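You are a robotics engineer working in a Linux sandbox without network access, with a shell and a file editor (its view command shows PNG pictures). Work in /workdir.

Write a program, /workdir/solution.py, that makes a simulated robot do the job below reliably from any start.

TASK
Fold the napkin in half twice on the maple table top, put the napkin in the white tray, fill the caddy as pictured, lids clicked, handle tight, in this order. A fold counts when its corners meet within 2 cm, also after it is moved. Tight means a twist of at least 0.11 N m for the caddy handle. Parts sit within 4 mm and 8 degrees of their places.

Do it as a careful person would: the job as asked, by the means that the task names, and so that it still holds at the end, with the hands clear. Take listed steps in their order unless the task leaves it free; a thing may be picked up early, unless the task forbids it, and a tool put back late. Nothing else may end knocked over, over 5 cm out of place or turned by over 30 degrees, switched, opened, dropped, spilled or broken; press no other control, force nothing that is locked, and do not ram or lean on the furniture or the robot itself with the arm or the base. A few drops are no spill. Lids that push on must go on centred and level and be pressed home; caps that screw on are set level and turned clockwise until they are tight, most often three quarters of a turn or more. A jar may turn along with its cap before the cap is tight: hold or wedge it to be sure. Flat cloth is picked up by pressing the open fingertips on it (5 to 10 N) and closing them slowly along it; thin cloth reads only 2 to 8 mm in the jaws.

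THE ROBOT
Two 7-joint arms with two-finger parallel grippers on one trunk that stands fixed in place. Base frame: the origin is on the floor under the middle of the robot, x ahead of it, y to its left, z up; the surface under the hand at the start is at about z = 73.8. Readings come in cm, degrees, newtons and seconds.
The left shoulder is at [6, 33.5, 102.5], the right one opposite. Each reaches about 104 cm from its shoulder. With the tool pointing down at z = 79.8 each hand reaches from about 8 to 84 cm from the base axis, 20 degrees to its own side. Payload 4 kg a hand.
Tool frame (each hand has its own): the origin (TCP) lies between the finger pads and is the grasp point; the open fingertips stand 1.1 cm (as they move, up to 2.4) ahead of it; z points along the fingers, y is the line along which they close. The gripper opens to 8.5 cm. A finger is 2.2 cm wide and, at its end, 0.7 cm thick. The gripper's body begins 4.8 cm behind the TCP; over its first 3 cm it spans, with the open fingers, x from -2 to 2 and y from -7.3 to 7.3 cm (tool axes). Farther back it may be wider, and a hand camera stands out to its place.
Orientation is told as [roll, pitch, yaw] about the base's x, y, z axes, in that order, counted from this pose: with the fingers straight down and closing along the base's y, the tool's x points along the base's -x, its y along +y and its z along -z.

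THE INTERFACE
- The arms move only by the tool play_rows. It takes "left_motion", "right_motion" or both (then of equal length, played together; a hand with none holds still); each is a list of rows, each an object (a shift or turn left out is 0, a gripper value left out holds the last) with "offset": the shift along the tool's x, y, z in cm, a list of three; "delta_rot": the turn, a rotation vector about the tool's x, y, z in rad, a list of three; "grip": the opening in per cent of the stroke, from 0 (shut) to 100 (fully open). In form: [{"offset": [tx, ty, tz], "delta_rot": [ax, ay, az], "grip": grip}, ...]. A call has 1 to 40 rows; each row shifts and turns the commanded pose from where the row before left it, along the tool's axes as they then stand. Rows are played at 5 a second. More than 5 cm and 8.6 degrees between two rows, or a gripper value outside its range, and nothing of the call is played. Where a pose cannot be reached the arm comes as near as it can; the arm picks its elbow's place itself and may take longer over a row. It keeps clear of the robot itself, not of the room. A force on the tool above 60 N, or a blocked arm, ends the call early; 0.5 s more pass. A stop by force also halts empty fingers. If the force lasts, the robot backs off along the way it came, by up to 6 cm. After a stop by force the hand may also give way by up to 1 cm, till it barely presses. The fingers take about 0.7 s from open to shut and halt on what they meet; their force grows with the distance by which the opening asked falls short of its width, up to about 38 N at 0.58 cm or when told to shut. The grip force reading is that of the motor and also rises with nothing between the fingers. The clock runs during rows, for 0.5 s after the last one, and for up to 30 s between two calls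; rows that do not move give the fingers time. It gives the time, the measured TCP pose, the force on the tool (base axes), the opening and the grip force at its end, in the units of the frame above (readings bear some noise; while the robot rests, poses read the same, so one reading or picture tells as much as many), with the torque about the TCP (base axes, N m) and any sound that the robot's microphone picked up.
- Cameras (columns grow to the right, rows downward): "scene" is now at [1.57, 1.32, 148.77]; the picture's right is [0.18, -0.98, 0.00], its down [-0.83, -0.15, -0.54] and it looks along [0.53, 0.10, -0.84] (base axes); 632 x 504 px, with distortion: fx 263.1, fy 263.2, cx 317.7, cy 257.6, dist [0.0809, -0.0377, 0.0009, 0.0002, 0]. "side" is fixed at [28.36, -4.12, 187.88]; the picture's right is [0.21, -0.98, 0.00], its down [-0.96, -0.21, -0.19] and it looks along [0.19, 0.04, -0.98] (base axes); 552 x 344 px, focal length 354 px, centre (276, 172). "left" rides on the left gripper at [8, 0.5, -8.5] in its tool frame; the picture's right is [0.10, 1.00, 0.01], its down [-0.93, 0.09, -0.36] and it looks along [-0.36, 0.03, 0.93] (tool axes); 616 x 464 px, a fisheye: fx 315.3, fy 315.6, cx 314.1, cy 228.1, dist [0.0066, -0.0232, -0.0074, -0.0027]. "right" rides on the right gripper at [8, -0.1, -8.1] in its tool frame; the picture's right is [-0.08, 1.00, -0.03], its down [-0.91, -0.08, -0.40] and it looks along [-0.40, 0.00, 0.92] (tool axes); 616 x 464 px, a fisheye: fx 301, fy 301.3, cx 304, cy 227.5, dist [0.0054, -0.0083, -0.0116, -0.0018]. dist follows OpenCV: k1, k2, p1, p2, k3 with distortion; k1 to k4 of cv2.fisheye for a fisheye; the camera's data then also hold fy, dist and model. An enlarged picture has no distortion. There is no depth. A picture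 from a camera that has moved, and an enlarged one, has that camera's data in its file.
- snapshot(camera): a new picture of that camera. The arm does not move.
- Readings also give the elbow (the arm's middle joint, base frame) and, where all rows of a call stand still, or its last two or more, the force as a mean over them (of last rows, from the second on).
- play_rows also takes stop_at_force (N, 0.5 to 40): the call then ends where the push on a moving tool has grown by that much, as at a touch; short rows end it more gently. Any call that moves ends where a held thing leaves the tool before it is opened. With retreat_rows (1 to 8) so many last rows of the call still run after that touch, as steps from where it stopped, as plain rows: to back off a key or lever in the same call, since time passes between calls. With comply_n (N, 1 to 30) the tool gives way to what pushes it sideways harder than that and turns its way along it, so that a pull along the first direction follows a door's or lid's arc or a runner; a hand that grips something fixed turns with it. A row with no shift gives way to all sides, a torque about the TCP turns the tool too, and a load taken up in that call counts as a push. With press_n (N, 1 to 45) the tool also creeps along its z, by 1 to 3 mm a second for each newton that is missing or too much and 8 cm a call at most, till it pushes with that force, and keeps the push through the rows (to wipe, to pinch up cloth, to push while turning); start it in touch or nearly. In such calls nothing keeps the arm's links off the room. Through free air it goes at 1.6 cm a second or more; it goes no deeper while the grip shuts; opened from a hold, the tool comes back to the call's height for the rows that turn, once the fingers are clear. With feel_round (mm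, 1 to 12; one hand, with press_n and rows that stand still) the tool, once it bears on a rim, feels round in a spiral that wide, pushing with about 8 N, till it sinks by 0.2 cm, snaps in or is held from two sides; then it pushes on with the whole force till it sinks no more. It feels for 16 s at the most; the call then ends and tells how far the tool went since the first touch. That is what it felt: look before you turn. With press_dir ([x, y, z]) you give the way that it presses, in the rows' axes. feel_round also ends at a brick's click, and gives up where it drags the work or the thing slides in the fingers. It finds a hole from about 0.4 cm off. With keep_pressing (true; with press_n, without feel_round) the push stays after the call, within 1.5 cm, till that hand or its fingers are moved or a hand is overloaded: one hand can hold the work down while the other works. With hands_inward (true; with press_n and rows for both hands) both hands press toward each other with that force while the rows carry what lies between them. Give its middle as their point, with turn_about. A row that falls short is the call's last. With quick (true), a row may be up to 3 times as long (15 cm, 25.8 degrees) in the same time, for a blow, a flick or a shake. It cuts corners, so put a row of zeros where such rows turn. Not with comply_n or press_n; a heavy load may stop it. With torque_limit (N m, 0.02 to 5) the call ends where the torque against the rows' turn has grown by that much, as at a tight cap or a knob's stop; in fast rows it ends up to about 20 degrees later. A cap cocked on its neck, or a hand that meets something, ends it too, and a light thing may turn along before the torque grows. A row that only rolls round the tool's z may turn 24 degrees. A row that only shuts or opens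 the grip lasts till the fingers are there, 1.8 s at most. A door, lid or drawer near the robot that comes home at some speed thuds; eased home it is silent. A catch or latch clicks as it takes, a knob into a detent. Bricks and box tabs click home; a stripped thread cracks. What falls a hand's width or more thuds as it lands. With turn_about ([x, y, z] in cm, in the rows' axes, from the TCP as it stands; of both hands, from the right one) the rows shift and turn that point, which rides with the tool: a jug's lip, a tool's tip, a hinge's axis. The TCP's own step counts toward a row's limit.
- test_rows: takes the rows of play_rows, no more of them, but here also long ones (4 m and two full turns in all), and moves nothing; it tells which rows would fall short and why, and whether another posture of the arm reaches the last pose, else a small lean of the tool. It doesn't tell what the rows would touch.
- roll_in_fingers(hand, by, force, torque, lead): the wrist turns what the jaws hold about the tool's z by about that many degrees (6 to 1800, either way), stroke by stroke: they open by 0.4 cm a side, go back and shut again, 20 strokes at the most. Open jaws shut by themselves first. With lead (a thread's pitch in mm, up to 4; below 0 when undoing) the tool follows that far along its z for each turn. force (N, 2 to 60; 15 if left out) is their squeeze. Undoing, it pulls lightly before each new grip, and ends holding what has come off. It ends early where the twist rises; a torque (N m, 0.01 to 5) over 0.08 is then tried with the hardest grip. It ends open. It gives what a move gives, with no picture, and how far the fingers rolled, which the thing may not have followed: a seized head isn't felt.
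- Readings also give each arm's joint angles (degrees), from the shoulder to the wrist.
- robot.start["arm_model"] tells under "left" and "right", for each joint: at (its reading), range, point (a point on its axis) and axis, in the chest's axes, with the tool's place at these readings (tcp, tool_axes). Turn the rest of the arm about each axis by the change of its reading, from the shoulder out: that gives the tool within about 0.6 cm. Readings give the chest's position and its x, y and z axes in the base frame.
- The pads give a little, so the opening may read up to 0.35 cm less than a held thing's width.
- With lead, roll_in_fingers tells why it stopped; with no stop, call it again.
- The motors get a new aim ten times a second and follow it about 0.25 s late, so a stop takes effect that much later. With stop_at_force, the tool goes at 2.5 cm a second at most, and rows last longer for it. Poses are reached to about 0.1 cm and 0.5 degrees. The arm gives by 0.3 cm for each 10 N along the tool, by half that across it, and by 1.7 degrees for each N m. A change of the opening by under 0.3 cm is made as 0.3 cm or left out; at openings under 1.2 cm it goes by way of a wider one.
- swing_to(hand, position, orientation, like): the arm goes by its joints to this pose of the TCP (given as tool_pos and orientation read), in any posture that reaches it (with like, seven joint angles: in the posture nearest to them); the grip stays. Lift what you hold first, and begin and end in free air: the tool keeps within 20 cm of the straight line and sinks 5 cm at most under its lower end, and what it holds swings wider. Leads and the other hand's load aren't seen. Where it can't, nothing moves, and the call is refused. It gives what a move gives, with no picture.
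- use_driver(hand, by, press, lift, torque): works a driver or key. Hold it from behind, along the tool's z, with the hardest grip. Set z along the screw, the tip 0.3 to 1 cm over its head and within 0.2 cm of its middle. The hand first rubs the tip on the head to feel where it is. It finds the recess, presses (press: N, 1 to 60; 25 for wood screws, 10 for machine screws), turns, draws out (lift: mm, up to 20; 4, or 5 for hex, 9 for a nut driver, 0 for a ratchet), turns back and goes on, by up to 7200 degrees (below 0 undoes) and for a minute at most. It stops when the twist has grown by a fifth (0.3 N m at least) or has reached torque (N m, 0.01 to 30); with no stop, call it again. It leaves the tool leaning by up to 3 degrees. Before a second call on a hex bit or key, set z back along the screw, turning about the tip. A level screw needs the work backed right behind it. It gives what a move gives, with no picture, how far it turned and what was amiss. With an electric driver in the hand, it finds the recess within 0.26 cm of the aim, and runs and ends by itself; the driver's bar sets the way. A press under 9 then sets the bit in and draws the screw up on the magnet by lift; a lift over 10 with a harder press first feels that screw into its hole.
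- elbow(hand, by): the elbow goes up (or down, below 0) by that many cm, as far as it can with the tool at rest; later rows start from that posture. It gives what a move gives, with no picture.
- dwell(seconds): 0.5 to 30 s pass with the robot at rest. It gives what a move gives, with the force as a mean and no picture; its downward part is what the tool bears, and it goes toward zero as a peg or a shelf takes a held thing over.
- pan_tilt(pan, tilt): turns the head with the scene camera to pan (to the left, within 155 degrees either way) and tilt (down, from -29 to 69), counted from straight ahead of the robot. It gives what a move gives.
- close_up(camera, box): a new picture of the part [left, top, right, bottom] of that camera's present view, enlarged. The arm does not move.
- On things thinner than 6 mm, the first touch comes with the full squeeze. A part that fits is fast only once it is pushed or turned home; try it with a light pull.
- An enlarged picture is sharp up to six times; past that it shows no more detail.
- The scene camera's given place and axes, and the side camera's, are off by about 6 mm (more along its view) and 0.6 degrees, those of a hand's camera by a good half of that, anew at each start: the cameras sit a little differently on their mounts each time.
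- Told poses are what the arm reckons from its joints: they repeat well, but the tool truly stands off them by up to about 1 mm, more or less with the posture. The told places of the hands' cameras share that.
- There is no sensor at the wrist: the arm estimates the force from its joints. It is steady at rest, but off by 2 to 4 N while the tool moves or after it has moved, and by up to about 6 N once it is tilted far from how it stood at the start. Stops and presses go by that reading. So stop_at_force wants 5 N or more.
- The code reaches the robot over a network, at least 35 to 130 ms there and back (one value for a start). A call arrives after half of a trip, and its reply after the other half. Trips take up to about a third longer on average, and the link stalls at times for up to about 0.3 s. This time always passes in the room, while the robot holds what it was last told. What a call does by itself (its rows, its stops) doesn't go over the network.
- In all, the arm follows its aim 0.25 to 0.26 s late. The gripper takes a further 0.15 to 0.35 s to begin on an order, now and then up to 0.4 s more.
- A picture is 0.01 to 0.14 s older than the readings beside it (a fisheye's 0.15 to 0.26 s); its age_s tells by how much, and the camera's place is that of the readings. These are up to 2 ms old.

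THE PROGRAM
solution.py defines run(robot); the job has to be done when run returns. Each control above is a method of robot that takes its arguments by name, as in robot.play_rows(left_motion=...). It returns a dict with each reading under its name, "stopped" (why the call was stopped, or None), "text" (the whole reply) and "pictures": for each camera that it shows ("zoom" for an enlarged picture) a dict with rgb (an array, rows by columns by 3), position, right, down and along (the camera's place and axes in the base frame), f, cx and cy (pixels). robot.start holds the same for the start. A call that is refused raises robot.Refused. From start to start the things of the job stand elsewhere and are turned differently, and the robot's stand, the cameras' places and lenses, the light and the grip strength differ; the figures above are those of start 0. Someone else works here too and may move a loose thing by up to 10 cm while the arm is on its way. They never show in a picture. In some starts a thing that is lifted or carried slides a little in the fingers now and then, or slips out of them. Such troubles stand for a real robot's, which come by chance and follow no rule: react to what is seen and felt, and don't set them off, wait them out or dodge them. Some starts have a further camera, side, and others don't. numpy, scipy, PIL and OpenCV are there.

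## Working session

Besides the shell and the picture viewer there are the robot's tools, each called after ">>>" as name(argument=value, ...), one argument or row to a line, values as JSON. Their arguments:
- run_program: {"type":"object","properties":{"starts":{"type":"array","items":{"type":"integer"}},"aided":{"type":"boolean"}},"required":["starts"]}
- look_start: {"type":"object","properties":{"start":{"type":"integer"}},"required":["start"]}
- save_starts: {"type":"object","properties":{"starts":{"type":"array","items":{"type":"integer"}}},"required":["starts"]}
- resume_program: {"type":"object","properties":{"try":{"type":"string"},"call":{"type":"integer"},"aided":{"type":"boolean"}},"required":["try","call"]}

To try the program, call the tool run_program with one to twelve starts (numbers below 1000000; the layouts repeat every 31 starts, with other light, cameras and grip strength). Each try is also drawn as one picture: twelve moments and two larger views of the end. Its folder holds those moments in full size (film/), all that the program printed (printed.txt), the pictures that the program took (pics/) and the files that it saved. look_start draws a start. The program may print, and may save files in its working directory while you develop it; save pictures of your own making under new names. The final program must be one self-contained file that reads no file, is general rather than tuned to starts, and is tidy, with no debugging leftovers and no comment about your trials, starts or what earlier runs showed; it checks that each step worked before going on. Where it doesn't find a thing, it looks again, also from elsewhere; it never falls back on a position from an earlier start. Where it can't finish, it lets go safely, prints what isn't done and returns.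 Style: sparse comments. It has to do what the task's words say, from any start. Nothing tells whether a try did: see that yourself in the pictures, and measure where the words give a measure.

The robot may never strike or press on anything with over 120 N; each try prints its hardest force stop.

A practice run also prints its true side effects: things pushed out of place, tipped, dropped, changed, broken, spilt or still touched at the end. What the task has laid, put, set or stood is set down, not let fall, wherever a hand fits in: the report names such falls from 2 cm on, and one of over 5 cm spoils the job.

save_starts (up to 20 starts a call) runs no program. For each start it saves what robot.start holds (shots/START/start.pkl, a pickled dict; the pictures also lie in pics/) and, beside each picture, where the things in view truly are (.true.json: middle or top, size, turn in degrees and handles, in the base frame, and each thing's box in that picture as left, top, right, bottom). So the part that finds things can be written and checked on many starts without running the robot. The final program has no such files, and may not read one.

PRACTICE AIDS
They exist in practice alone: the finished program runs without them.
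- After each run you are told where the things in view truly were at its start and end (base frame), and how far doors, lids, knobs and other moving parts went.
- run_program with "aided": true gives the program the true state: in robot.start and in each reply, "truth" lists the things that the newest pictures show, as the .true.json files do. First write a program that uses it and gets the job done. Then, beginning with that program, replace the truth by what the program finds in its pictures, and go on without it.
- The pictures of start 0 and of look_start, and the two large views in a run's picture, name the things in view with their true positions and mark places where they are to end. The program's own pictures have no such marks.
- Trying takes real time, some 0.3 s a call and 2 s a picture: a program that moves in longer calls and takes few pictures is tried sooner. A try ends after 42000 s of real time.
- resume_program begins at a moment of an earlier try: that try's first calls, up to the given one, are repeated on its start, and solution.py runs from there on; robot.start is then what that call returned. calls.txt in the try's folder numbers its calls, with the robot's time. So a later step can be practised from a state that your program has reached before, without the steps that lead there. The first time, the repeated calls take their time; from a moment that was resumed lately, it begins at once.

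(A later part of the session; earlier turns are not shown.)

```bash
cd /workdir && cat src/f_parts.py
```

```text
ALL_ROUND = range(0, 360, 10)
TILTS = range(-40, 41, 5)

Grasp = collections.namedtuple('Grasp', 'width gap tips back')
GRASPS = {'shaker': Grasp(3.6, 5.2, 3., 1.3), 'lying shaker': Grasp(3.6, 5.2, 0.5, 1.3),
          'handle': Grasp(2.75, 4.6, 6.3, 1.6), 'lying handle': Grasp(1.4, 3.2, 0.3, 1.05),
          'lid': Grasp(3.9, 5.2, 0.2, 0.6), 'lying lid': Grasp(3.9, 5.4, 0.7, 1.2),
          'upturned lid': Grasp(3.9, 5.2, 0.2, 0.6)}


def title(name):
    return f'{name[1]} {name[0].split()[-1]}'


class Picker:
    """Picks up, rights and sets down the small parts."""

    def __init__(self, site):
        self.site, self.bot, self.arm = site, site.bot, site.arm
        self.name = self.offset = self.grip_axes = self.grip_yaw = None

    def grips(self, name, part, tilts=TILTS, skip=(), facing=0.):
        """For each tilt, the best way to hold a part from above."""
        grasp, lying = GRASPS[name[0]], bool(KINDS[name[0]].length)
        if lying:
            yaws, leans = tilted(part.yaw + facing + np.repeat([0, -20, 20], 3), tilts)
            leans += (way(yaws + 90) * np.resize([0, -14, 14], len(yaws))).T
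        else:
            yaws, leans = tilted(ALL_ROUND, tilts)
        rise = np.abs(tool(yaws, leans)[:, 2]) @ [1.1, grasp.gap / 2, grasp.back]
        points = at(part.xy, self.site.level(part.foot + grasp.tips)) + np.outer(rise, UP)
        stances = self.site.stances(self.arm, points, tip_reach(grasp.width) - grasp.back, yaws, leans, grasp.gap,
                                    (name, *skip))
        askew = np.abs(wrap(yaws - part.yaw, 180)) * lying
        stances = [stance._replace(cost=stance.cost + more) for stance, more in zip(stances, askew)]
        each = len(stances) // len(tilts)
        return [min(stances[i:i + each], key=lambda stance: stance.cost) for i in range(0, len(stances), each)]

    def chooser(self, name, goal, skip=()):
        """Chooses the grip that suits both the part's place and its goal."""
        lying = bool(KINDS[name[0]].length)

        def choose(part):
            pairs = [pair for facing in (0, 180)[:1 + lying]
                     for pair in zip(self.grips(name, part, facing=facing), self.grips(name, goal, TILTS, skip, facing))]
            return min(pairs, key=lambda pair: pair[0].cost + (0.3 if lying else 1) * pair[1].cost)[0]
        return choose

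    def hover(self, stance, gap=None, height=7.):
        """Go above a pose, higher where something is in the way, and take a picture."""
        site, arm, R = self.site, self.arm, stance.axes
        carried = ([self.name], self.load()) if self.name else ()
        for more in np.arange(0, 8, 1.5):
            pos = arm.within_reach(stance.pos + (height + more) * UP, R)
            if site.clearance(pos[None], R[None], gap or arm.gap, *carried) > 0.8:
                break
        site.travel(arm, pos, R, gap, *carried)
        return self.bot.look(arm.name)

    def approach(self, name, choose):
        """Hover over a part and find it in the hand's picture; search for it and right it where need be."""
        site = self.site
        for _ in range(7):
            state = site.state_of(name) or self.search(name)
            if state != name:
                self.tip_over(state)
                continue
            view = self.hover(choose(site.parts[name]), GRASPS[name[0]].gap)
            known = site.parts.pop(name)
            seen = site.sight(view, name, known.xy, 2.5, known.foot)
            if not seen:
                site.refuted += [known.xy] * bool(KINDS[name[0]].length and known.score < 1)
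            elif name[0] == 'lid' and is_hollow(view, seen.xy, site.level(LID_HEIGHT)):
                site.parts['upturned lid', name[1]] = seen
            else:
                return seen._replace(yaw=known.yaw + wrap(seen.yaw - known.yaw, 180) * bool(KINDS[name[0]].length))
        raise Trouble(f'the {title(name)} is not where it was seen')

    def take(self, name, choose):
        """Grip a part in the way that choose gives for it."""
        self.site.parts[name] = self.approach(name, choose)
        self.grasp(name, choose)

    def grasp(self, name, choose):
        site, arm, grasp, seen = self.site, self.arm, GRASPS[name[0]], self.site.parts[name]
        _, pos, R = choose(seen)
        if angle_between(R, arm.axes) > 12:
            self.hover(Stance(0, pos, R))
        arm.move(pos + 4.5 * UP, R)
        if arm.move(pos, R, speed=0.5, settle=1, stop_at_force=8) and arm.pos[2] > pos[2] + 0.3:
            arm.shift(6 * UP)
            raise Trouble(f'the fingers met something on their way to the {title(name)}')
        arm.grip(0)
        if abs(arm.gap - grasp.width + 0.1) > 0.4:
            self.let_go(max(grasp.gap, arm.gap + 0.6))
            raise Trouble(f'the fingers missed the {title(name)}')
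        if name[0] in FINDERS:
            seen = site.sight(self.bot.look(arm.name), name, seen.xy, 1., seen.foot) or seen
        self.offset = arm.axes.T @ (at(seen.xy, site.level(seen.foot + KINDS[name[0]].mark)) - arm.pos) * [1, 0, 1]
        self.name, self.grip_axes = name, arm.axes
        self.grip_yaw = seen.yaw + wrap(heading(arm.axes[:, 1]) + 90 - seen.yaw, 180)
        del site.parts[name]

    def load(self):
        """The held part as balls in the tool frame."""
        kind = KINDS[self.name[0]]
        if kind.length:
            spots = [at(post, 0) for post in part_posts(self.name, Sighting(np.zeros(2), self.grip_yaw))]
        else:
            spots = [-UP * (kind.height - 1.2), -UP * 0.2]
        return [(*(self.offset + self.grip_axes.T @ spot), kind.radius + 0.2) for spot in spots]

    def placings(self, mark, spins=ALL_ROUND, skip=(), tip=np.eye(3)):
        """Ways to bring the held part's mark to a point, turned about the upright by each spin."""
        yaws, leans = yaw_and_lean(np.array([turn(UP, spin) @ tip @ self.grip_axes for spin in spins]))
        return self.site.stances(self.arm, mark - tool(yaws, leans) @ self.offset, 0, yaws, leans,
                                 GRASPS[self.name[0]].width + 1, (self.name, *skip))

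    def is_holding(self):
        return bool(self.name) and abs(self.arm.gap - GRASPS[self.name[0]].width + 0.1) < 0.6

    def check_hold(self):
        if not self.is_holding():
            raise Trouble(f'the {title(self.name)} slipped out of the fingers')

    def has_slid(self, view):
        self.check_hold()
        mark = self.arm.pos + self.arm.axes @ self.offset
        if self.name[0] == 'lid':
            seen = Sighting(*snap(view, lid_outline(view, mark[:2], mark[2]), mark[:2], 0, mark[2], turns=False))
        else:
            seen = self.site.sight(view, self.name, mark[:2], 1.5, mark[2] - self.site.level(KINDS[self.name[0]].mark))
        log('slid', self.name, seen and (self.arm.axes[:2, :2].T @ (seen.xy - mark[:2]), round(seen.score, 2))) if not seen or norm(seen.xy - mark[:2]) > 0.1 else 0  # DEV
        return not seen or seen.score < 0.3 or norm(seen.xy - mark[:2]) > 0.18

    def lower(self, stance, above=1.5, force=6):
        """Come down on a pose until the part bears; gives how high above the pose that was."""
        is_borne = self.arm.move(stance.pos + above * UP, stance.axes, speed=0.5, settle=1, stop_at_force=10)
        self.check_hold()
        if not is_borne:
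            self.arm.move(stance.pos - 0.5 * UP, stance.axes, speed=0.3, stop_at_force=force)
        return self.arm.pos[2] - stance.pos[2]

    def let_go(self, gap=None, rise=6.):
        arm = self.arm
        arm.grip(gap or GRASPS[self.name[0]].width + 1.1)
        arm.move(arm.within_reach(arm.pos + rise * UP, arm.axes), speed=2.5)
        self.name = None

    def set_down(self, xy, yaws):
        name, site, spins = self.name, self.site, np.subtract(yaws, self.grip_yaw)
        stances = self.placings(at(xy, site.level(KINDS[name[0]].mark)), spins)
        best = np.argmin([stance.cost + 0.02 * abs(wrap(spin)) for stance, spin in zip(stances, spins)])
        _, pos, R = stances[best]
        site.travel(self.arm, self.arm.within_reach(pos + 7 * UP, R), R, None, [name], self.load())
        if self.lower(stances[best]) > 1.1 and not self.has_slid(self.bot.look(self.arm.name)):
            raise Trouble(f'something is in the way where the {title(name)} was to go')
        site.parts[name] = Sighting(np.array(xy), yaws[best])
        self.let_go()

    def move(self, name, xy, yaws):
        self.take(name, self.chooser(name, Sighting(xy, yaws[0])))
        self.set_down(xy, yaws)

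    def free_spot(self, name, wanted):
        """The place with the most room among those that wanted rates well, and the ways a part may face there."""
        site, lying = self.site, bool(KINDS[name[0]].length)
        spots = np.array([site.table.spot(depth, side) for depth in range(4, 42) for side in range(4, 60)])
        far = np.linalg.norm(spots - self.arm.shoulder[:2], axis=1)
        handy = 3 * site.bareness(spots, 3.) - 0.1 * np.maximum(0, 33 - far) - 0.6 * np.maximum(0, far - 68)
        options = []
        for yaw in site.table.yaw + np.arange(0, 180 if lying else 1, 30):
            ends = [(spots + (x, y), radius) for x, y, radius, _ in part_posts(name, Sighting(np.zeros(2), yaw))]
            room = np.min([np.minimum(site.room_at(xy, [name]) - radius, site.table.local(xy).min(1) - 3.5)
                           for xy, radius in ends], axis=0)
            worth = np.minimum(room, 3.5) + 8 * np.minimum(room, 1) + np.min([wanted(xy) for xy, _ in ends], 0) + handy
            options.append((worth.max(), spots[worth.argmax()], yaw + np.arange(0, 360, 180 if lying else 10)))
        return max(options, key=lambda option: option[0])[1:]

    def side_grip(self, name, part):
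        """The slanting grip with which a lying part can be tipped onto its foot."""
        point = at(part.xy, self.site.level(max(1.7, KINDS[name[0]].mark)))
        return self.site.stances(self.arm, point, 1.4, *tilted([part.yaw + 180], [-50]), GRASPS[name[0]].gap, [name])[0]

    def stage(self, name):
        """A clear place and direction for a part in which the side grip is easy."""
        site, options = self.site, []
        for depth, side in itertools.product(range(8, 34, 4), range(10, 60, 4)):
            xy = site.table.spot(depth, side)
            room, far = site.room_at(xy, [name]), max(0, norm(xy - self.arm.shoulder[:2]) - 58)
            for turned in range(-75, 76, 25) if room > 4.5 else ():
                part = Sighting(xy, self.arm.bearing(xy) + turned)
                cramp = 20 * max(0, 6 - room) - 2 * min(room, 11) - min(depth, 12)
                options.append((self.side_grip(name, part).cost + cramp + far, part))
        if not options:
            raise Trouble(f'there is no room to right the {title(name)}')
        return min(options, key=lambda option: option[0])[1]

    def foot_is_ahead(self, name, part):
        """Look at the end that should be the foot; the handle's has the screw hole."""
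        site = self.site
        point = at(part.xy + (7 if name == LYING_HANDLE else -6) * way(part.yaw), site.level(8.5))
        view = self.hover(site.stance(self.arm, point, 0, *tilted([part.yaw + 180], range(-20, 21, 5)), 6.), 6., 0)
        seen = site.sight(view, name, part.xy, 2.5)
        if not seen:
            raise Trouble(f'the {title(name)} is not where it was laid')
        if name == LYING_HANDLE:
            return has_hole(view, at(seen.xy + HANDLE_LENGTH / 2 * way(part.yaw), site.level(HANDLE_RADIUS)))
        return abs(wrap(seen.yaw - part.yaw)) < 90

    def lay_ready(self, name):
        site, stage = self.site, self.stage(name)
        for _ in range(3):
            self.move(name, stage.xy, [stage.yaw] if KINDS[name[0]].length else ALL_ROUND)
            site.parts[name] = stage
            if name[0].endswith('lid') or self.foot_is_ahead(name, stage):
                return
            site.parts[name] = stage._replace(yaw=stage.yaw + 180)
        raise Trouble(f'the foot of the {title(name)} is not to be seen')

    def tip_over(self, name, is_ready=False):
        """Give a part a quarter turn toward the way it should stand."""
        site, arm, kind = self.site, self.arm, KINDS[name[0]]
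        if not kind.tipped:
            raise Trouble(f'the {title(name)} does not lie as it seemed to')
        if not is_ready:
            self.lay_ready(name)
        (self.grasp if is_ready else self.take)(name, functools.partial(self.side_grip, name))
        xy = (arm.pos + arm.axes @ self.offset)[:2]
        upward = turn(at(way(self.grip_yaw + 90), 0), 90)
        spins = ALL_ROUND if kind.length else [0]
        stances = self.placings(at(xy, site.level(kind.length / 2 or kind.radius)), spins, tip=upward)
        stance = stances[np.argmin([stance.cost + 0.05 * abs(wrap(spin)) for stance, spin in zip(stances, spins)])]
        if arm.shift(4.5 * UP, speed=2) or arm.move(stance.pos + 2 * UP, stance.axes):
            raise Trouble(f'the {title(name)} slipped while it was tipped')
        self.lower(stance, force=5)
        arm.grip(max(4., GRASPS[name[0]].gap))
        self.name, tipped = None, (kind.tipped, name[1])
        arm.move(arm.within_reach(arm.pos - 5 * arm.axes[:, 2] + 2 * UP, arm.axes), speed=1.5)
        site.parts[tipped] = Sighting(xy, self.grip_yaw)
        if tipped == HANDLE:
            site.stood_at = xy
        if KINDS[kind.tipped].tipped:
            self.tip_over(tipped, True)

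    def search(self, name):
        """Look for a part with the head's camera, then with the hand's from several places."""
        site = self.site
        site.survey()
        site.add_fallen(site.scene, name, site.table.spot(28, 31), 33)
        for depth, side in ((26, 14), (10, 18), (30, 38), (12, 44)):
            if site.state_of(name):
                break
            point = at(site.table.spot(depth, side), site.level(24))
            view = self.hover(site.stance(self.arm, point, 0, *tilted(ALL_ROUND, TILTS), STROKE), STROKE, 0)
            site.add_sightings(view, point[:2], 22)
            site.add_fallen(view, name, point[:2], 22)
        if not site.state_of(name):
            site.refuted = []
            raise Trouble(f'the {title(name)} is not to be found')
        return site.state_of(name)

    def recover(self):
        """After a mishap: set down close by what is still held, and take stock again."""
        arm = self.arm
        for _ in range(2):
            self.bot.wait(0.5)
            if not self.name or arm.gap < 0.8:
                break
            here = arm.pos[:2]
            with contextlib.suppress(Trouble):
                self.set_down(*self.free_spot(self.name, lambda spots: -0.3 * np.abs(np.linalg.norm(spots - here, axis=1) - 8)))
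        if self.name and arm.gap > 0.8:
            arm.move(at(arm.pos, self.site.level(2.)), speed=0.4, stop_at_force=6)
            self.let_go(arm.gap + 1.1)
        self.name = None
        self.site.survey()

    def persist(self, step, *arguments, tries=6):
        for attempt in range(tries):
            try:
                if attempt:
                    self.recover()
                return step(*arguments)
            except Trouble as trouble:
                if attempt == tries - 1:
                    raise
                print(f'{trouble}; trying again')
```

```bash
cd /workdir && ls && wc -l src/* && cat dev/queue.json; cat dev/mk.sh dev/final.sh; cat src/a_geom.py
```

```text
__pycache__
dev
pics
runs
shots
solution.py
src
src_v10
src_v11
src_v12
src_v13
src_v14
src_v15
src_v16
src_v17
src_v18
src_v19
src_v6
src_v7
src_v8
src_v9
start0
   184 src/a_geom.py
   214 src/b_robot.py
   163 src/c_sight.py
   256 src/d_find.py
   373 src/e_site.py
   290 src/f_parts.py
   206 src/g_caddy.py
   145 src/h_cloth.py
  1037 src/i_napkin.py
    29 src/j_main.py
  2897 total
[]#!/bin/bash
# mk.sh exp.py : library + dev helpers + experiment -> solution.py
cd /workdir; cat src/*.py dev/devlib.py "$@" > solution.py; python3 -m py_compile solution.py
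#!/bin/bash
cd /workdir; cat src/*.py | grep -v '# DEV$' > solution.py; python3 -m py_compile solution.py; wc solution.py
"""Fold the napkin twice, lay it in the tray, then assemble the sprinkle caddy."""
import collections
import contextlib
import copy
import functools
import itertools
import re

import cv2
import numpy as np
from scipy import ndimage, optimize
from scipy.spatial.transform import Rotation

UP = np.array([0., 0., 1.])
TOOL_DOWN = np.diag([-1., 1., -1.])


class Trouble(Exception):
    """A step did not work out."""


def norm(v):
    return float(np.linalg.norm(v))


def unit(v):
    return np.asarray(v, float) / max(norm(v), 1e-9)


def wrap(angle, period=360.):
    return (angle + period / 2) % period - period / 2


def heading(v):
    return float(np.degrees(np.arctan2(v[1], v[0])))


def way(angle):
    return np.array([np.cos(np.radians(angle)), np.sin(np.radians(angle))])


def spun(offset, yaw):
    return offset[0] * way(yaw) + offset[1] * way(yaw + 90)


def perp(v):
    return np.array([-v[1], v[0]])


def at(xy, z):
    return np.array([xy[0], xy[1], z], float)


def turn(axis, angle):
    return Rotation.from_rotvec(unit(axis) * np.radians(angle)).as_matrix()


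def rotvec(R):
    return Rotation.from_matrix(R).as_rotvec()


def angle_between(Ra, Rb):
    return float(np.degrees(norm(rotvec(Ra.T @ Rb))))


def leaning(lean):
    return Rotation.from_rotvec(np.radians(lean) @ [[0, -1, 0], [1, 0, 0]])


def tool(yaw, lean=(0., 0.)):
    """Tool axes: turned by yaw, then the fingers swung from straight down toward lean (degrees)."""
    return (leaning(lean) * Rotation.from_rotvec(np.multiply.outer(np.radians(yaw), UP))).as_matrix() @ TOOL_DOWN


def yaw_and_lean(R):
    aside = np.linalg.norm(R[..., :2, 2], axis=-1, keepdims=True) + 1e-12
    lean = R[..., :2, 2] / aside * np.degrees(np.arctan2(aside, -R[..., 2:, 2]))
    x, y, _ = leaning(-lean).apply(-R[..., 0]).T
    return np.degrees(np.arctan2(y, x)), lean


def tip_reach(gap):
    """How far the fingertips stand ahead of the TCP at this opening."""
    return float(np.interp(gap, [0, 2.1, 3.2, 4.2, 5.3, 6.4, 8.5], [2.35, 2.34, 2.28, 2.18, 1.98, 1.71, 1.05]))


class View:
    """A picture with its camera model."""

    def __init__(self, picture):
        self.rgb = np.ascontiguousarray(picture['rgb'])
        self.eye = np.array(picture['position'], float)
        u, _, vt = np.linalg.svd(np.array([picture['right'], picture['down'], picture['along']], float))
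        self.axes = u @ vt
        self.focal = np.array([picture['f'], picture.get('fy', picture['f'])], float)
        self.centre = np.array([picture['cx'], picture['cy']], float) - 0.5
        self.model = picture.get('model')
        self.dist = picture.get('dist')
        self.size = np.array(self.rgb.shape[1::-1])
        self.white = self.wood = 0j

    def remounted(self, error, frame):
        """The same picture from a camera shifted (cm) and turned (degrees) along the rows of frame."""
        view = copy.copy(self)
        view.eye = self.eye + error[:3] @ frame
        view.axes = self.axes @ Rotation.from_rotvec(np.radians(error[3:]) @ frame).as_matrix().T
        return view

    def _bend(self, theta):
        return theta * (1 + sum(k * theta ** (2 * i + 2) for i, k in enumerate(self.dist)))

    def project(self, points):
        c = (np.asarray(points, float) - self.eye) @ self.axes.T
        if self.model == 'fisheye':
            r = np.maximum(np.hypot(c[..., 0], c[..., 1]), 1e-9)
            theta = np.arctan2(r, c[..., 2])
            xy = c[..., :2] * (np.where(theta < 1.05, self._bend(theta), 9.) / r)[..., None]
        else:
            xy = c[..., :2] / np.maximum(c[..., 2:], 1e-3)
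            if self.dist is not None:
                k1, k2, p1, p2, k3 = self.dist
                x, y = xy[..., 0], xy[..., 1]
                r2 = np.minimum(x * x + y * y, 2.4)
                gain = 1 + k1 * r2 + k2 * r2 ** 2 + k3 * r2 ** 3
                xy = np.stack([x * gain + 2 * p1 * x * y + p2 * (r2 + 2 * x * x),
                               y * gain + p1 * (r2 + 2 * y * y) + 2 * p2 * x * y], -1)
        return xy * self.focal + self.centre

    def rays(self, pixels):
        xy = (np.asarray(pixels, float) - self.centre) / self.focal
        if self.model == 'fisheye':
            r = np.maximum(np.linalg.norm(xy, axis=-1, keepdims=True), 1e-9)
            table = np.linspace(0, 1.15, 300)
            xy = xy / r * np.tan(np.interp(r, self._bend(table), table))
        elif self.dist is not None:
            xy = cv2.undistortPoints(xy.reshape(-1, 1, 2), np.eye(3), np.array(self.dist, float)).reshape(xy.shape)
        d = np.concatenate([xy, np.ones_like(xy[..., :1])], -1) @ self.axes
        return d / np.linalg.norm(d, axis=-1, keepdims=True)

    def on_plane(self, pixels, z):
        d = self.rays(pixels)
        return self.eye[:2] + d[..., :2] * (z - self.eye[2]) / np.minimum(d[..., 2:], -1e-3)

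    def sees(self, points, margin=0):
        px = self.project(points)
        return np.all((px >= margin) & (px <= self.size - 1 - margin), axis=-1)

    def sample(self, points):
        """The picture's values at an array of points; zero outside the picture."""
        px = np.clip(self.project(points), -9, 9999).astype(np.float32)
        flat = px.ndim == 2
        px = px[None] if flat else px
        values = cv2.remap(self.rgb, px[..., 0], px[..., 1], cv2.INTER_LINEAR)
        return values[0] if flat else values


class Plan:
    """A square raster of the table seen from above: columns run along x, rows along y."""

    def __init__(self, middle, half, cell):
        self.cell = cell
        self.n = int(round(2 * half / cell)) + 1
        self.origin = np.asarray(middle, float)[:2] - half
        steps = np.arange(self.n) * cell
        self.xy = np.stack(np.meshgrid(steps, steps), -1) + self.origin

    def points(self, z):
        return np.dstack([self.xy, np.broadcast_to(z, self.xy.shape[:2])])

    def to_xy(self, cells):
        return np.asarray(cells, float) * self.cell + self.origin

    def to_cells(self, xy):
        return (np.asarray(xy, float)[..., :2] - self.origin) / self.cell

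    def read(self, raster, xy, outside=0.):
        cells = self.to_cells(xy)
        flat = cells.reshape(-1, 2)
        values = ndimage.map_coordinates(np.asarray(raster, np.float32), flat.T[::-1], order=1, cval=outside)
        return values.reshape(cells.shape[:-1])

    def disc(self, radius):
        k = 2 * max(1, int(round(radius / self.cell))) + 1
        return cv2.getStructuringElement(cv2.MORPH_ELLIPSE, (k, k))
```

```bash
cd /workdir && cat src/g_caddy.py src/j_main.py
```

```text
WELL_FLOOR, STUD_REST, LID_SEAT = 0.8, 3., 6.2
THREAD_PITCH, FREE_TURNS = 0.1, 5.2


class Assembly:
    """Builds the caddy: the handle, then the shakers, then their lids."""

    def __init__(self, picker):
        self.picker, self.site, self.bot, self.arm = picker, picker.site, picker.bot, picker.arm
        self.home = self.site.caddy

    def relocate_caddy(self, view):
        site = self.site
        top = site.level(CADDY_HEIGHT)
        caddy = (find_caddy(view, site.caddy.xy, 12, top, within(site.caddy.xy, 2))
                 or find_caddy(view, site.caddy.xy, 22, top, site.table.in_view))
        if not caddy:
            raise Trouble('the caddy is not in view')
        moved = norm(caddy.xy - site.caddy.xy) + abs(wrap(caddy.yaw - site.caddy.yaw)) / 12
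        site.caddy = caddy
        return moved

    def bring(self, goal, skip):
        """Carry the held part over its goal in the caddy, look at both and give the pose that seats it."""
        picker = self.picker
        for _ in range(3):
            stances = picker.placings(goal(), skip=skip)
            best = int(np.argmin([stance.cost for stance in stances]))
            aside = stances[best]._replace(pos=stances[best].pos - 3 * at(unit(stances[best].axes[:2, 0]), 0))
            view = picker.hover(aside, height=7.5)
            if picker.has_slid(view):
                raise Trouble(f'the {title(picker.name)} slid in the fingers')
            if self.relocate_caddy(view) < 1.5:
                return view, lambda mark: picker.placings(mark, [ALL_ROUND[best]], skip)[0]
        raise Trouble('the caddy keeps moving')

    def feel_in(self, stance):
        self.arm.play([{}] * 5, press_n=8, feel_round=3, press_dir=(self.arm.axes.T @ -UP).tolist())
        self.arm.move(at(self.arm.pos, stance.pos[2] - 0.4), speed=0.3, stop_at_force=6)
        return self.arm.pos[2] - stance.pos[2]

    def mount_handle(self):
        site, picker = self.site, self.picker
        picker.take(HANDLE, lambda part: picker.grips(HANDLE, part, [0])[0])

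        def goal():
            return at(site.caddy.xy, site.level(STUD_REST + HANDLE_LENGTH))

        stance = self.bring(goal, ['caddy'])[1](goal())
        if picker.lower(stance, 2.2) > 0.25 and self.feel_in(stance) > 0.25:
            raise Trouble('the handle did not go on the stud')
        picker.name = None
        site.fitted[HANDLE] = CADDY_HEIGHT + HANDLE_LENGTH

    def roll(self, angle, step=23., sink=0., **options):
        count = int(np.ceil(abs(angle) / step)) or 1
        row = {'delta_rot': [0, 0, np.radians(angle) / count], 'offset': [0, 0, sink / count]}
        return self.arm.play([row] * count, **options)

    def wound(self):
        """How far the wrist has rolled clockwise from its middle."""
        return self.arm.side * self.arm.joints[6]

    def regrip_knob(self, wound=-160.):
        """Open, roll the wrist back, and shut again round the knob where the picture shows the caddy."""
        arm, site = self.arm, self.site
        arm.grip(4.4)
        self.roll(wound - self.wound())
        self.relocate_caddy(self.bot.look(arm.name))
        arm.move(at(site.caddy.xy, site.level(11.2)), tool(yaw_and_lean(arm.axes)[0]))
        arm.grip(0)
        if arm.gap < 2.2:
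            self.picker.let_go(4.6)
            raise Trouble('the fingers missed the knob')

    def twist_of(self, angle, step):
        self.roll(angle, step, press_n=6)
        return self.arm.reading('ft_torque')[2]

    def tighten(self):
        """Turn under a light press, which keeps the caddy from turning along; true once the twist is there."""
        twists = [0.]
        while len(twists) < 15 and self.wound() < 105:
            twists.append(self.twist_of(24, 8))
            if twists[-1] > 0.15 and twists[-1] + twists[-2] > 0.36:
                twist = np.mean([self.twist_of(3, 1.5) for _ in range(10)])
                log('twists', np.array(twists), round(twist, 2))  # DEV
                if twist > 0.18:
                    return True
        return False

    def spin_on(self):
        """Run the handle down its thread in long strokes, as long as the caddy does not turn along."""
        left = 360 * FREE_TURNS
        for _ in range(9):
            before = self.site.caddy.yaw
            self.regrip_knob()
            if left < 20 or abs(wrap(self.site.caddy.yaw - before)) > 15:
                break
            angle = min(left, 155 - self.wound())
            self.arm.play([{'offset': [0, 0, 0.1]}])
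            self.roll(angle, sink=THREAD_PITCH * angle / 360)
            left -= angle

    def return_to_knob(self):
        site, picker = self.site, self.picker
        for _ in range(3):
            view = picker.hover(picker.grips(HANDLE, site.caddy._replace(foot=STUD_REST), [0])[0], 4.6)
            if self.relocate_caddy(view) < 0.5:
                break
        if not site.sight(view, HANDLE, site.caddy.xy, 1., STUD_REST - 0.3):
            del site.fitted[HANDLE]
            raise Trouble('the handle is off the stud')
        self.regrip_knob()

    def screw_handle(self):
        if HANDLE in self.site.fitted:
            self.return_to_knob()
        else:
            self.mount_handle()
            self.home = self.home._replace(xy=self.site.caddy.xy)
            self.spin_on()
        for _ in range(10):
            if self.tighten():
                return self.set_caddy_back()
            self.regrip_knob()
        self.picker.let_go(4.6)
        raise Trouble('the handle does not get tight')

    def set_caddy_back(self):
        """Where the caddy has turned along, lift it by its handle and set it down as it stood."""
        arm, site, home = self.arm, self.site, self.home
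        self.regrip_knob(60.)
        if abs(wrap(site.caddy.yaw - home.yaw)) > 10 or norm(site.caddy.xy - home.xy) > 2:
            pos, R = at(home.xy, arm.pos[2]), turn(UP, home.yaw - site.caddy.yaw) @ arm.axes
            arm.shift(0.5 * UP, speed=0.3)
            arm.move(pos + 0.5 * UP, R, speed=0.6)
            arm.move(pos - 0.3 * UP, R, speed=0.2, stop_at_force=6)
            site.caddy = home
        self.picker.let_go(4.6)

    def seat_shaker(self, colour):
        site, picker, name = self.site, self.picker, ('shaker', colour)
        picker.take(name, picker.chooser(name, Sighting(site.well(colour), 0., foot=WELL_FLOOR)))

        def goal():
            return at(site.well(colour), site.level(WELL_FLOOR + SHAKER_HEIGHT))

        stance = self.bring(goal, [])[1](goal())
        self.arm.move(at(stance.pos, self.arm.pos[2]), stance.axes)
        if picker.lower(stance, 3.) > 0.4 and self.feel_in(stance) > 0.4:
            raise Trouble(f'the {title(name)} did not go into its well')
        picker.check_hold()
        site.fitted[name] = WELL_FLOOR + SHAKER_HEIGHT
        picker.let_go()

    def set_lid(self, colour):
        """Set a lid on its shaker; one that lies there without having clicked is set anew."""
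        site, picker, name, shaker = self.site, self.picker, ('lid', colour), ('shaker', colour)
        if site.fitted.pop(name, None):
            site.parts[name] = Sighting(site.well(colour), 0., foot=LID_SEAT)
        picker.take(name, picker.chooser(name, Sighting(site.well(colour), 0., foot=LID_SEAT), [shaker]))
        top = site.level(LID_SEAT + LID_HEIGHT)
        view, seat = self.bring(lambda: at(site.well(colour), top), [shaker])
        seen = site.sight(view, shaker, site.well(colour), 0.6, WELL_FLOOR)
        log('shaker off well', seen and seen.xy - site.well(colour)) if not seen or norm(seen.xy - site.well(colour)) > 0.2 else 0  # DEV
        stance = seat(at(seen.xy if seen else site.well(colour), top))
        self.arm.move(at(stance.pos, self.arm.pos[2]), stance.axes)
        if picker.lower(stance, 2.2, 8) > 0.3 and self.feel_in(stance) > 0.3:
            raise Trouble(f'the {title(name)} does not sit on its shaker')
        picker.check_hold()
        site.fitted[name] = LID_SEAT + LID_HEIGHT
        picker.let_go(rise=2.6)

    def press_lid(self, colour, heard):
        """Press on the lid with the shut fingertips, harder each time until it clicks, and then home."""
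        site, arm = self.site, self.arm
        arm.grip(0)
        R = arm.axes
        pos = at(site.well(colour), site.level(LID_SEAT + LID_HEIGHT)) - tip_reach(0) * R[:, 2]
        pos += R[:, 0] * np.clip(15 * R[2, 0], -1, 1)
        arm.move(pos + 0.4 * UP, R, speed=1.)
        press = functools.partial(arm.play, [{}] * 5, press_dir=(R.T @ -UP).tolist())
        for force in (24, 34, 45):
            press(press_n=force)
            if self.bot.clicks > heard:
                z = arm.pos[2]  # DEV
                press(press_n=max(force, 30))
                log('lid', force, round(z - pos[2], 2), round(arm.pos[2] - pos[2], 2))  # DEV
                break
        arm.move(pos + 6 * UP, R, speed=2.)

    def close_shaker(self, colour):
        heard = self.bot.clicks
        self.set_lid(colour)
        self.press_lid(colour, heard)
        if self.bot.clicks == heard:
            raise Trouble(f'the {colour} lid did not click')

    def build(self):
        self.picker.persist(self.screw_handle, tries=8)
        for step in (self.seat_shaker, self.close_shaker):
            for colour in sorted(WELLS, key=lambda colour: -norm(self.site.well(colour) - self.arm.shoulder[:2])):
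                self.picker.persist(step, colour)


def give_up(site):
    """Bring down whatever the hands still hold, and let go of it."""
    for arm in site.bot.arms:
        with contextlib.suppress(Trouble):
            if arm.gap > 0.08 and arm.reading('gripper_force') > 10:
                arm.move(at(arm.pos, min(arm.pos[2], site.level(2.5))), speed=0.5, stop_at_force=6)
                arm.grip(arm.gap + 1.5)
                arm.move(arm.within_reach(arm.pos + 8 * UP, arm.axes), speed=2)


def run(robot):
    site = Site(Bot(robot))
    to_do = ['fold the napkin twice and put it in the tray', 'fill the caddy']
    try:
        site.explore()
        site.feel_table()
        site.calibrate()
        picker = Picker(site)
        Folder(picker).fold_away()
        del to_do[0]
        Assembly(picker).build()
        print('The napkin lies folded in the tray and the caddy is filled.')
    except Exception as trouble:
        print(f'Stopped: {trouble}. Not done: {"; ".join(to_do)}.')
        give_up(site)
    with contextlib.suppress(Trouble):
        site.park()
```

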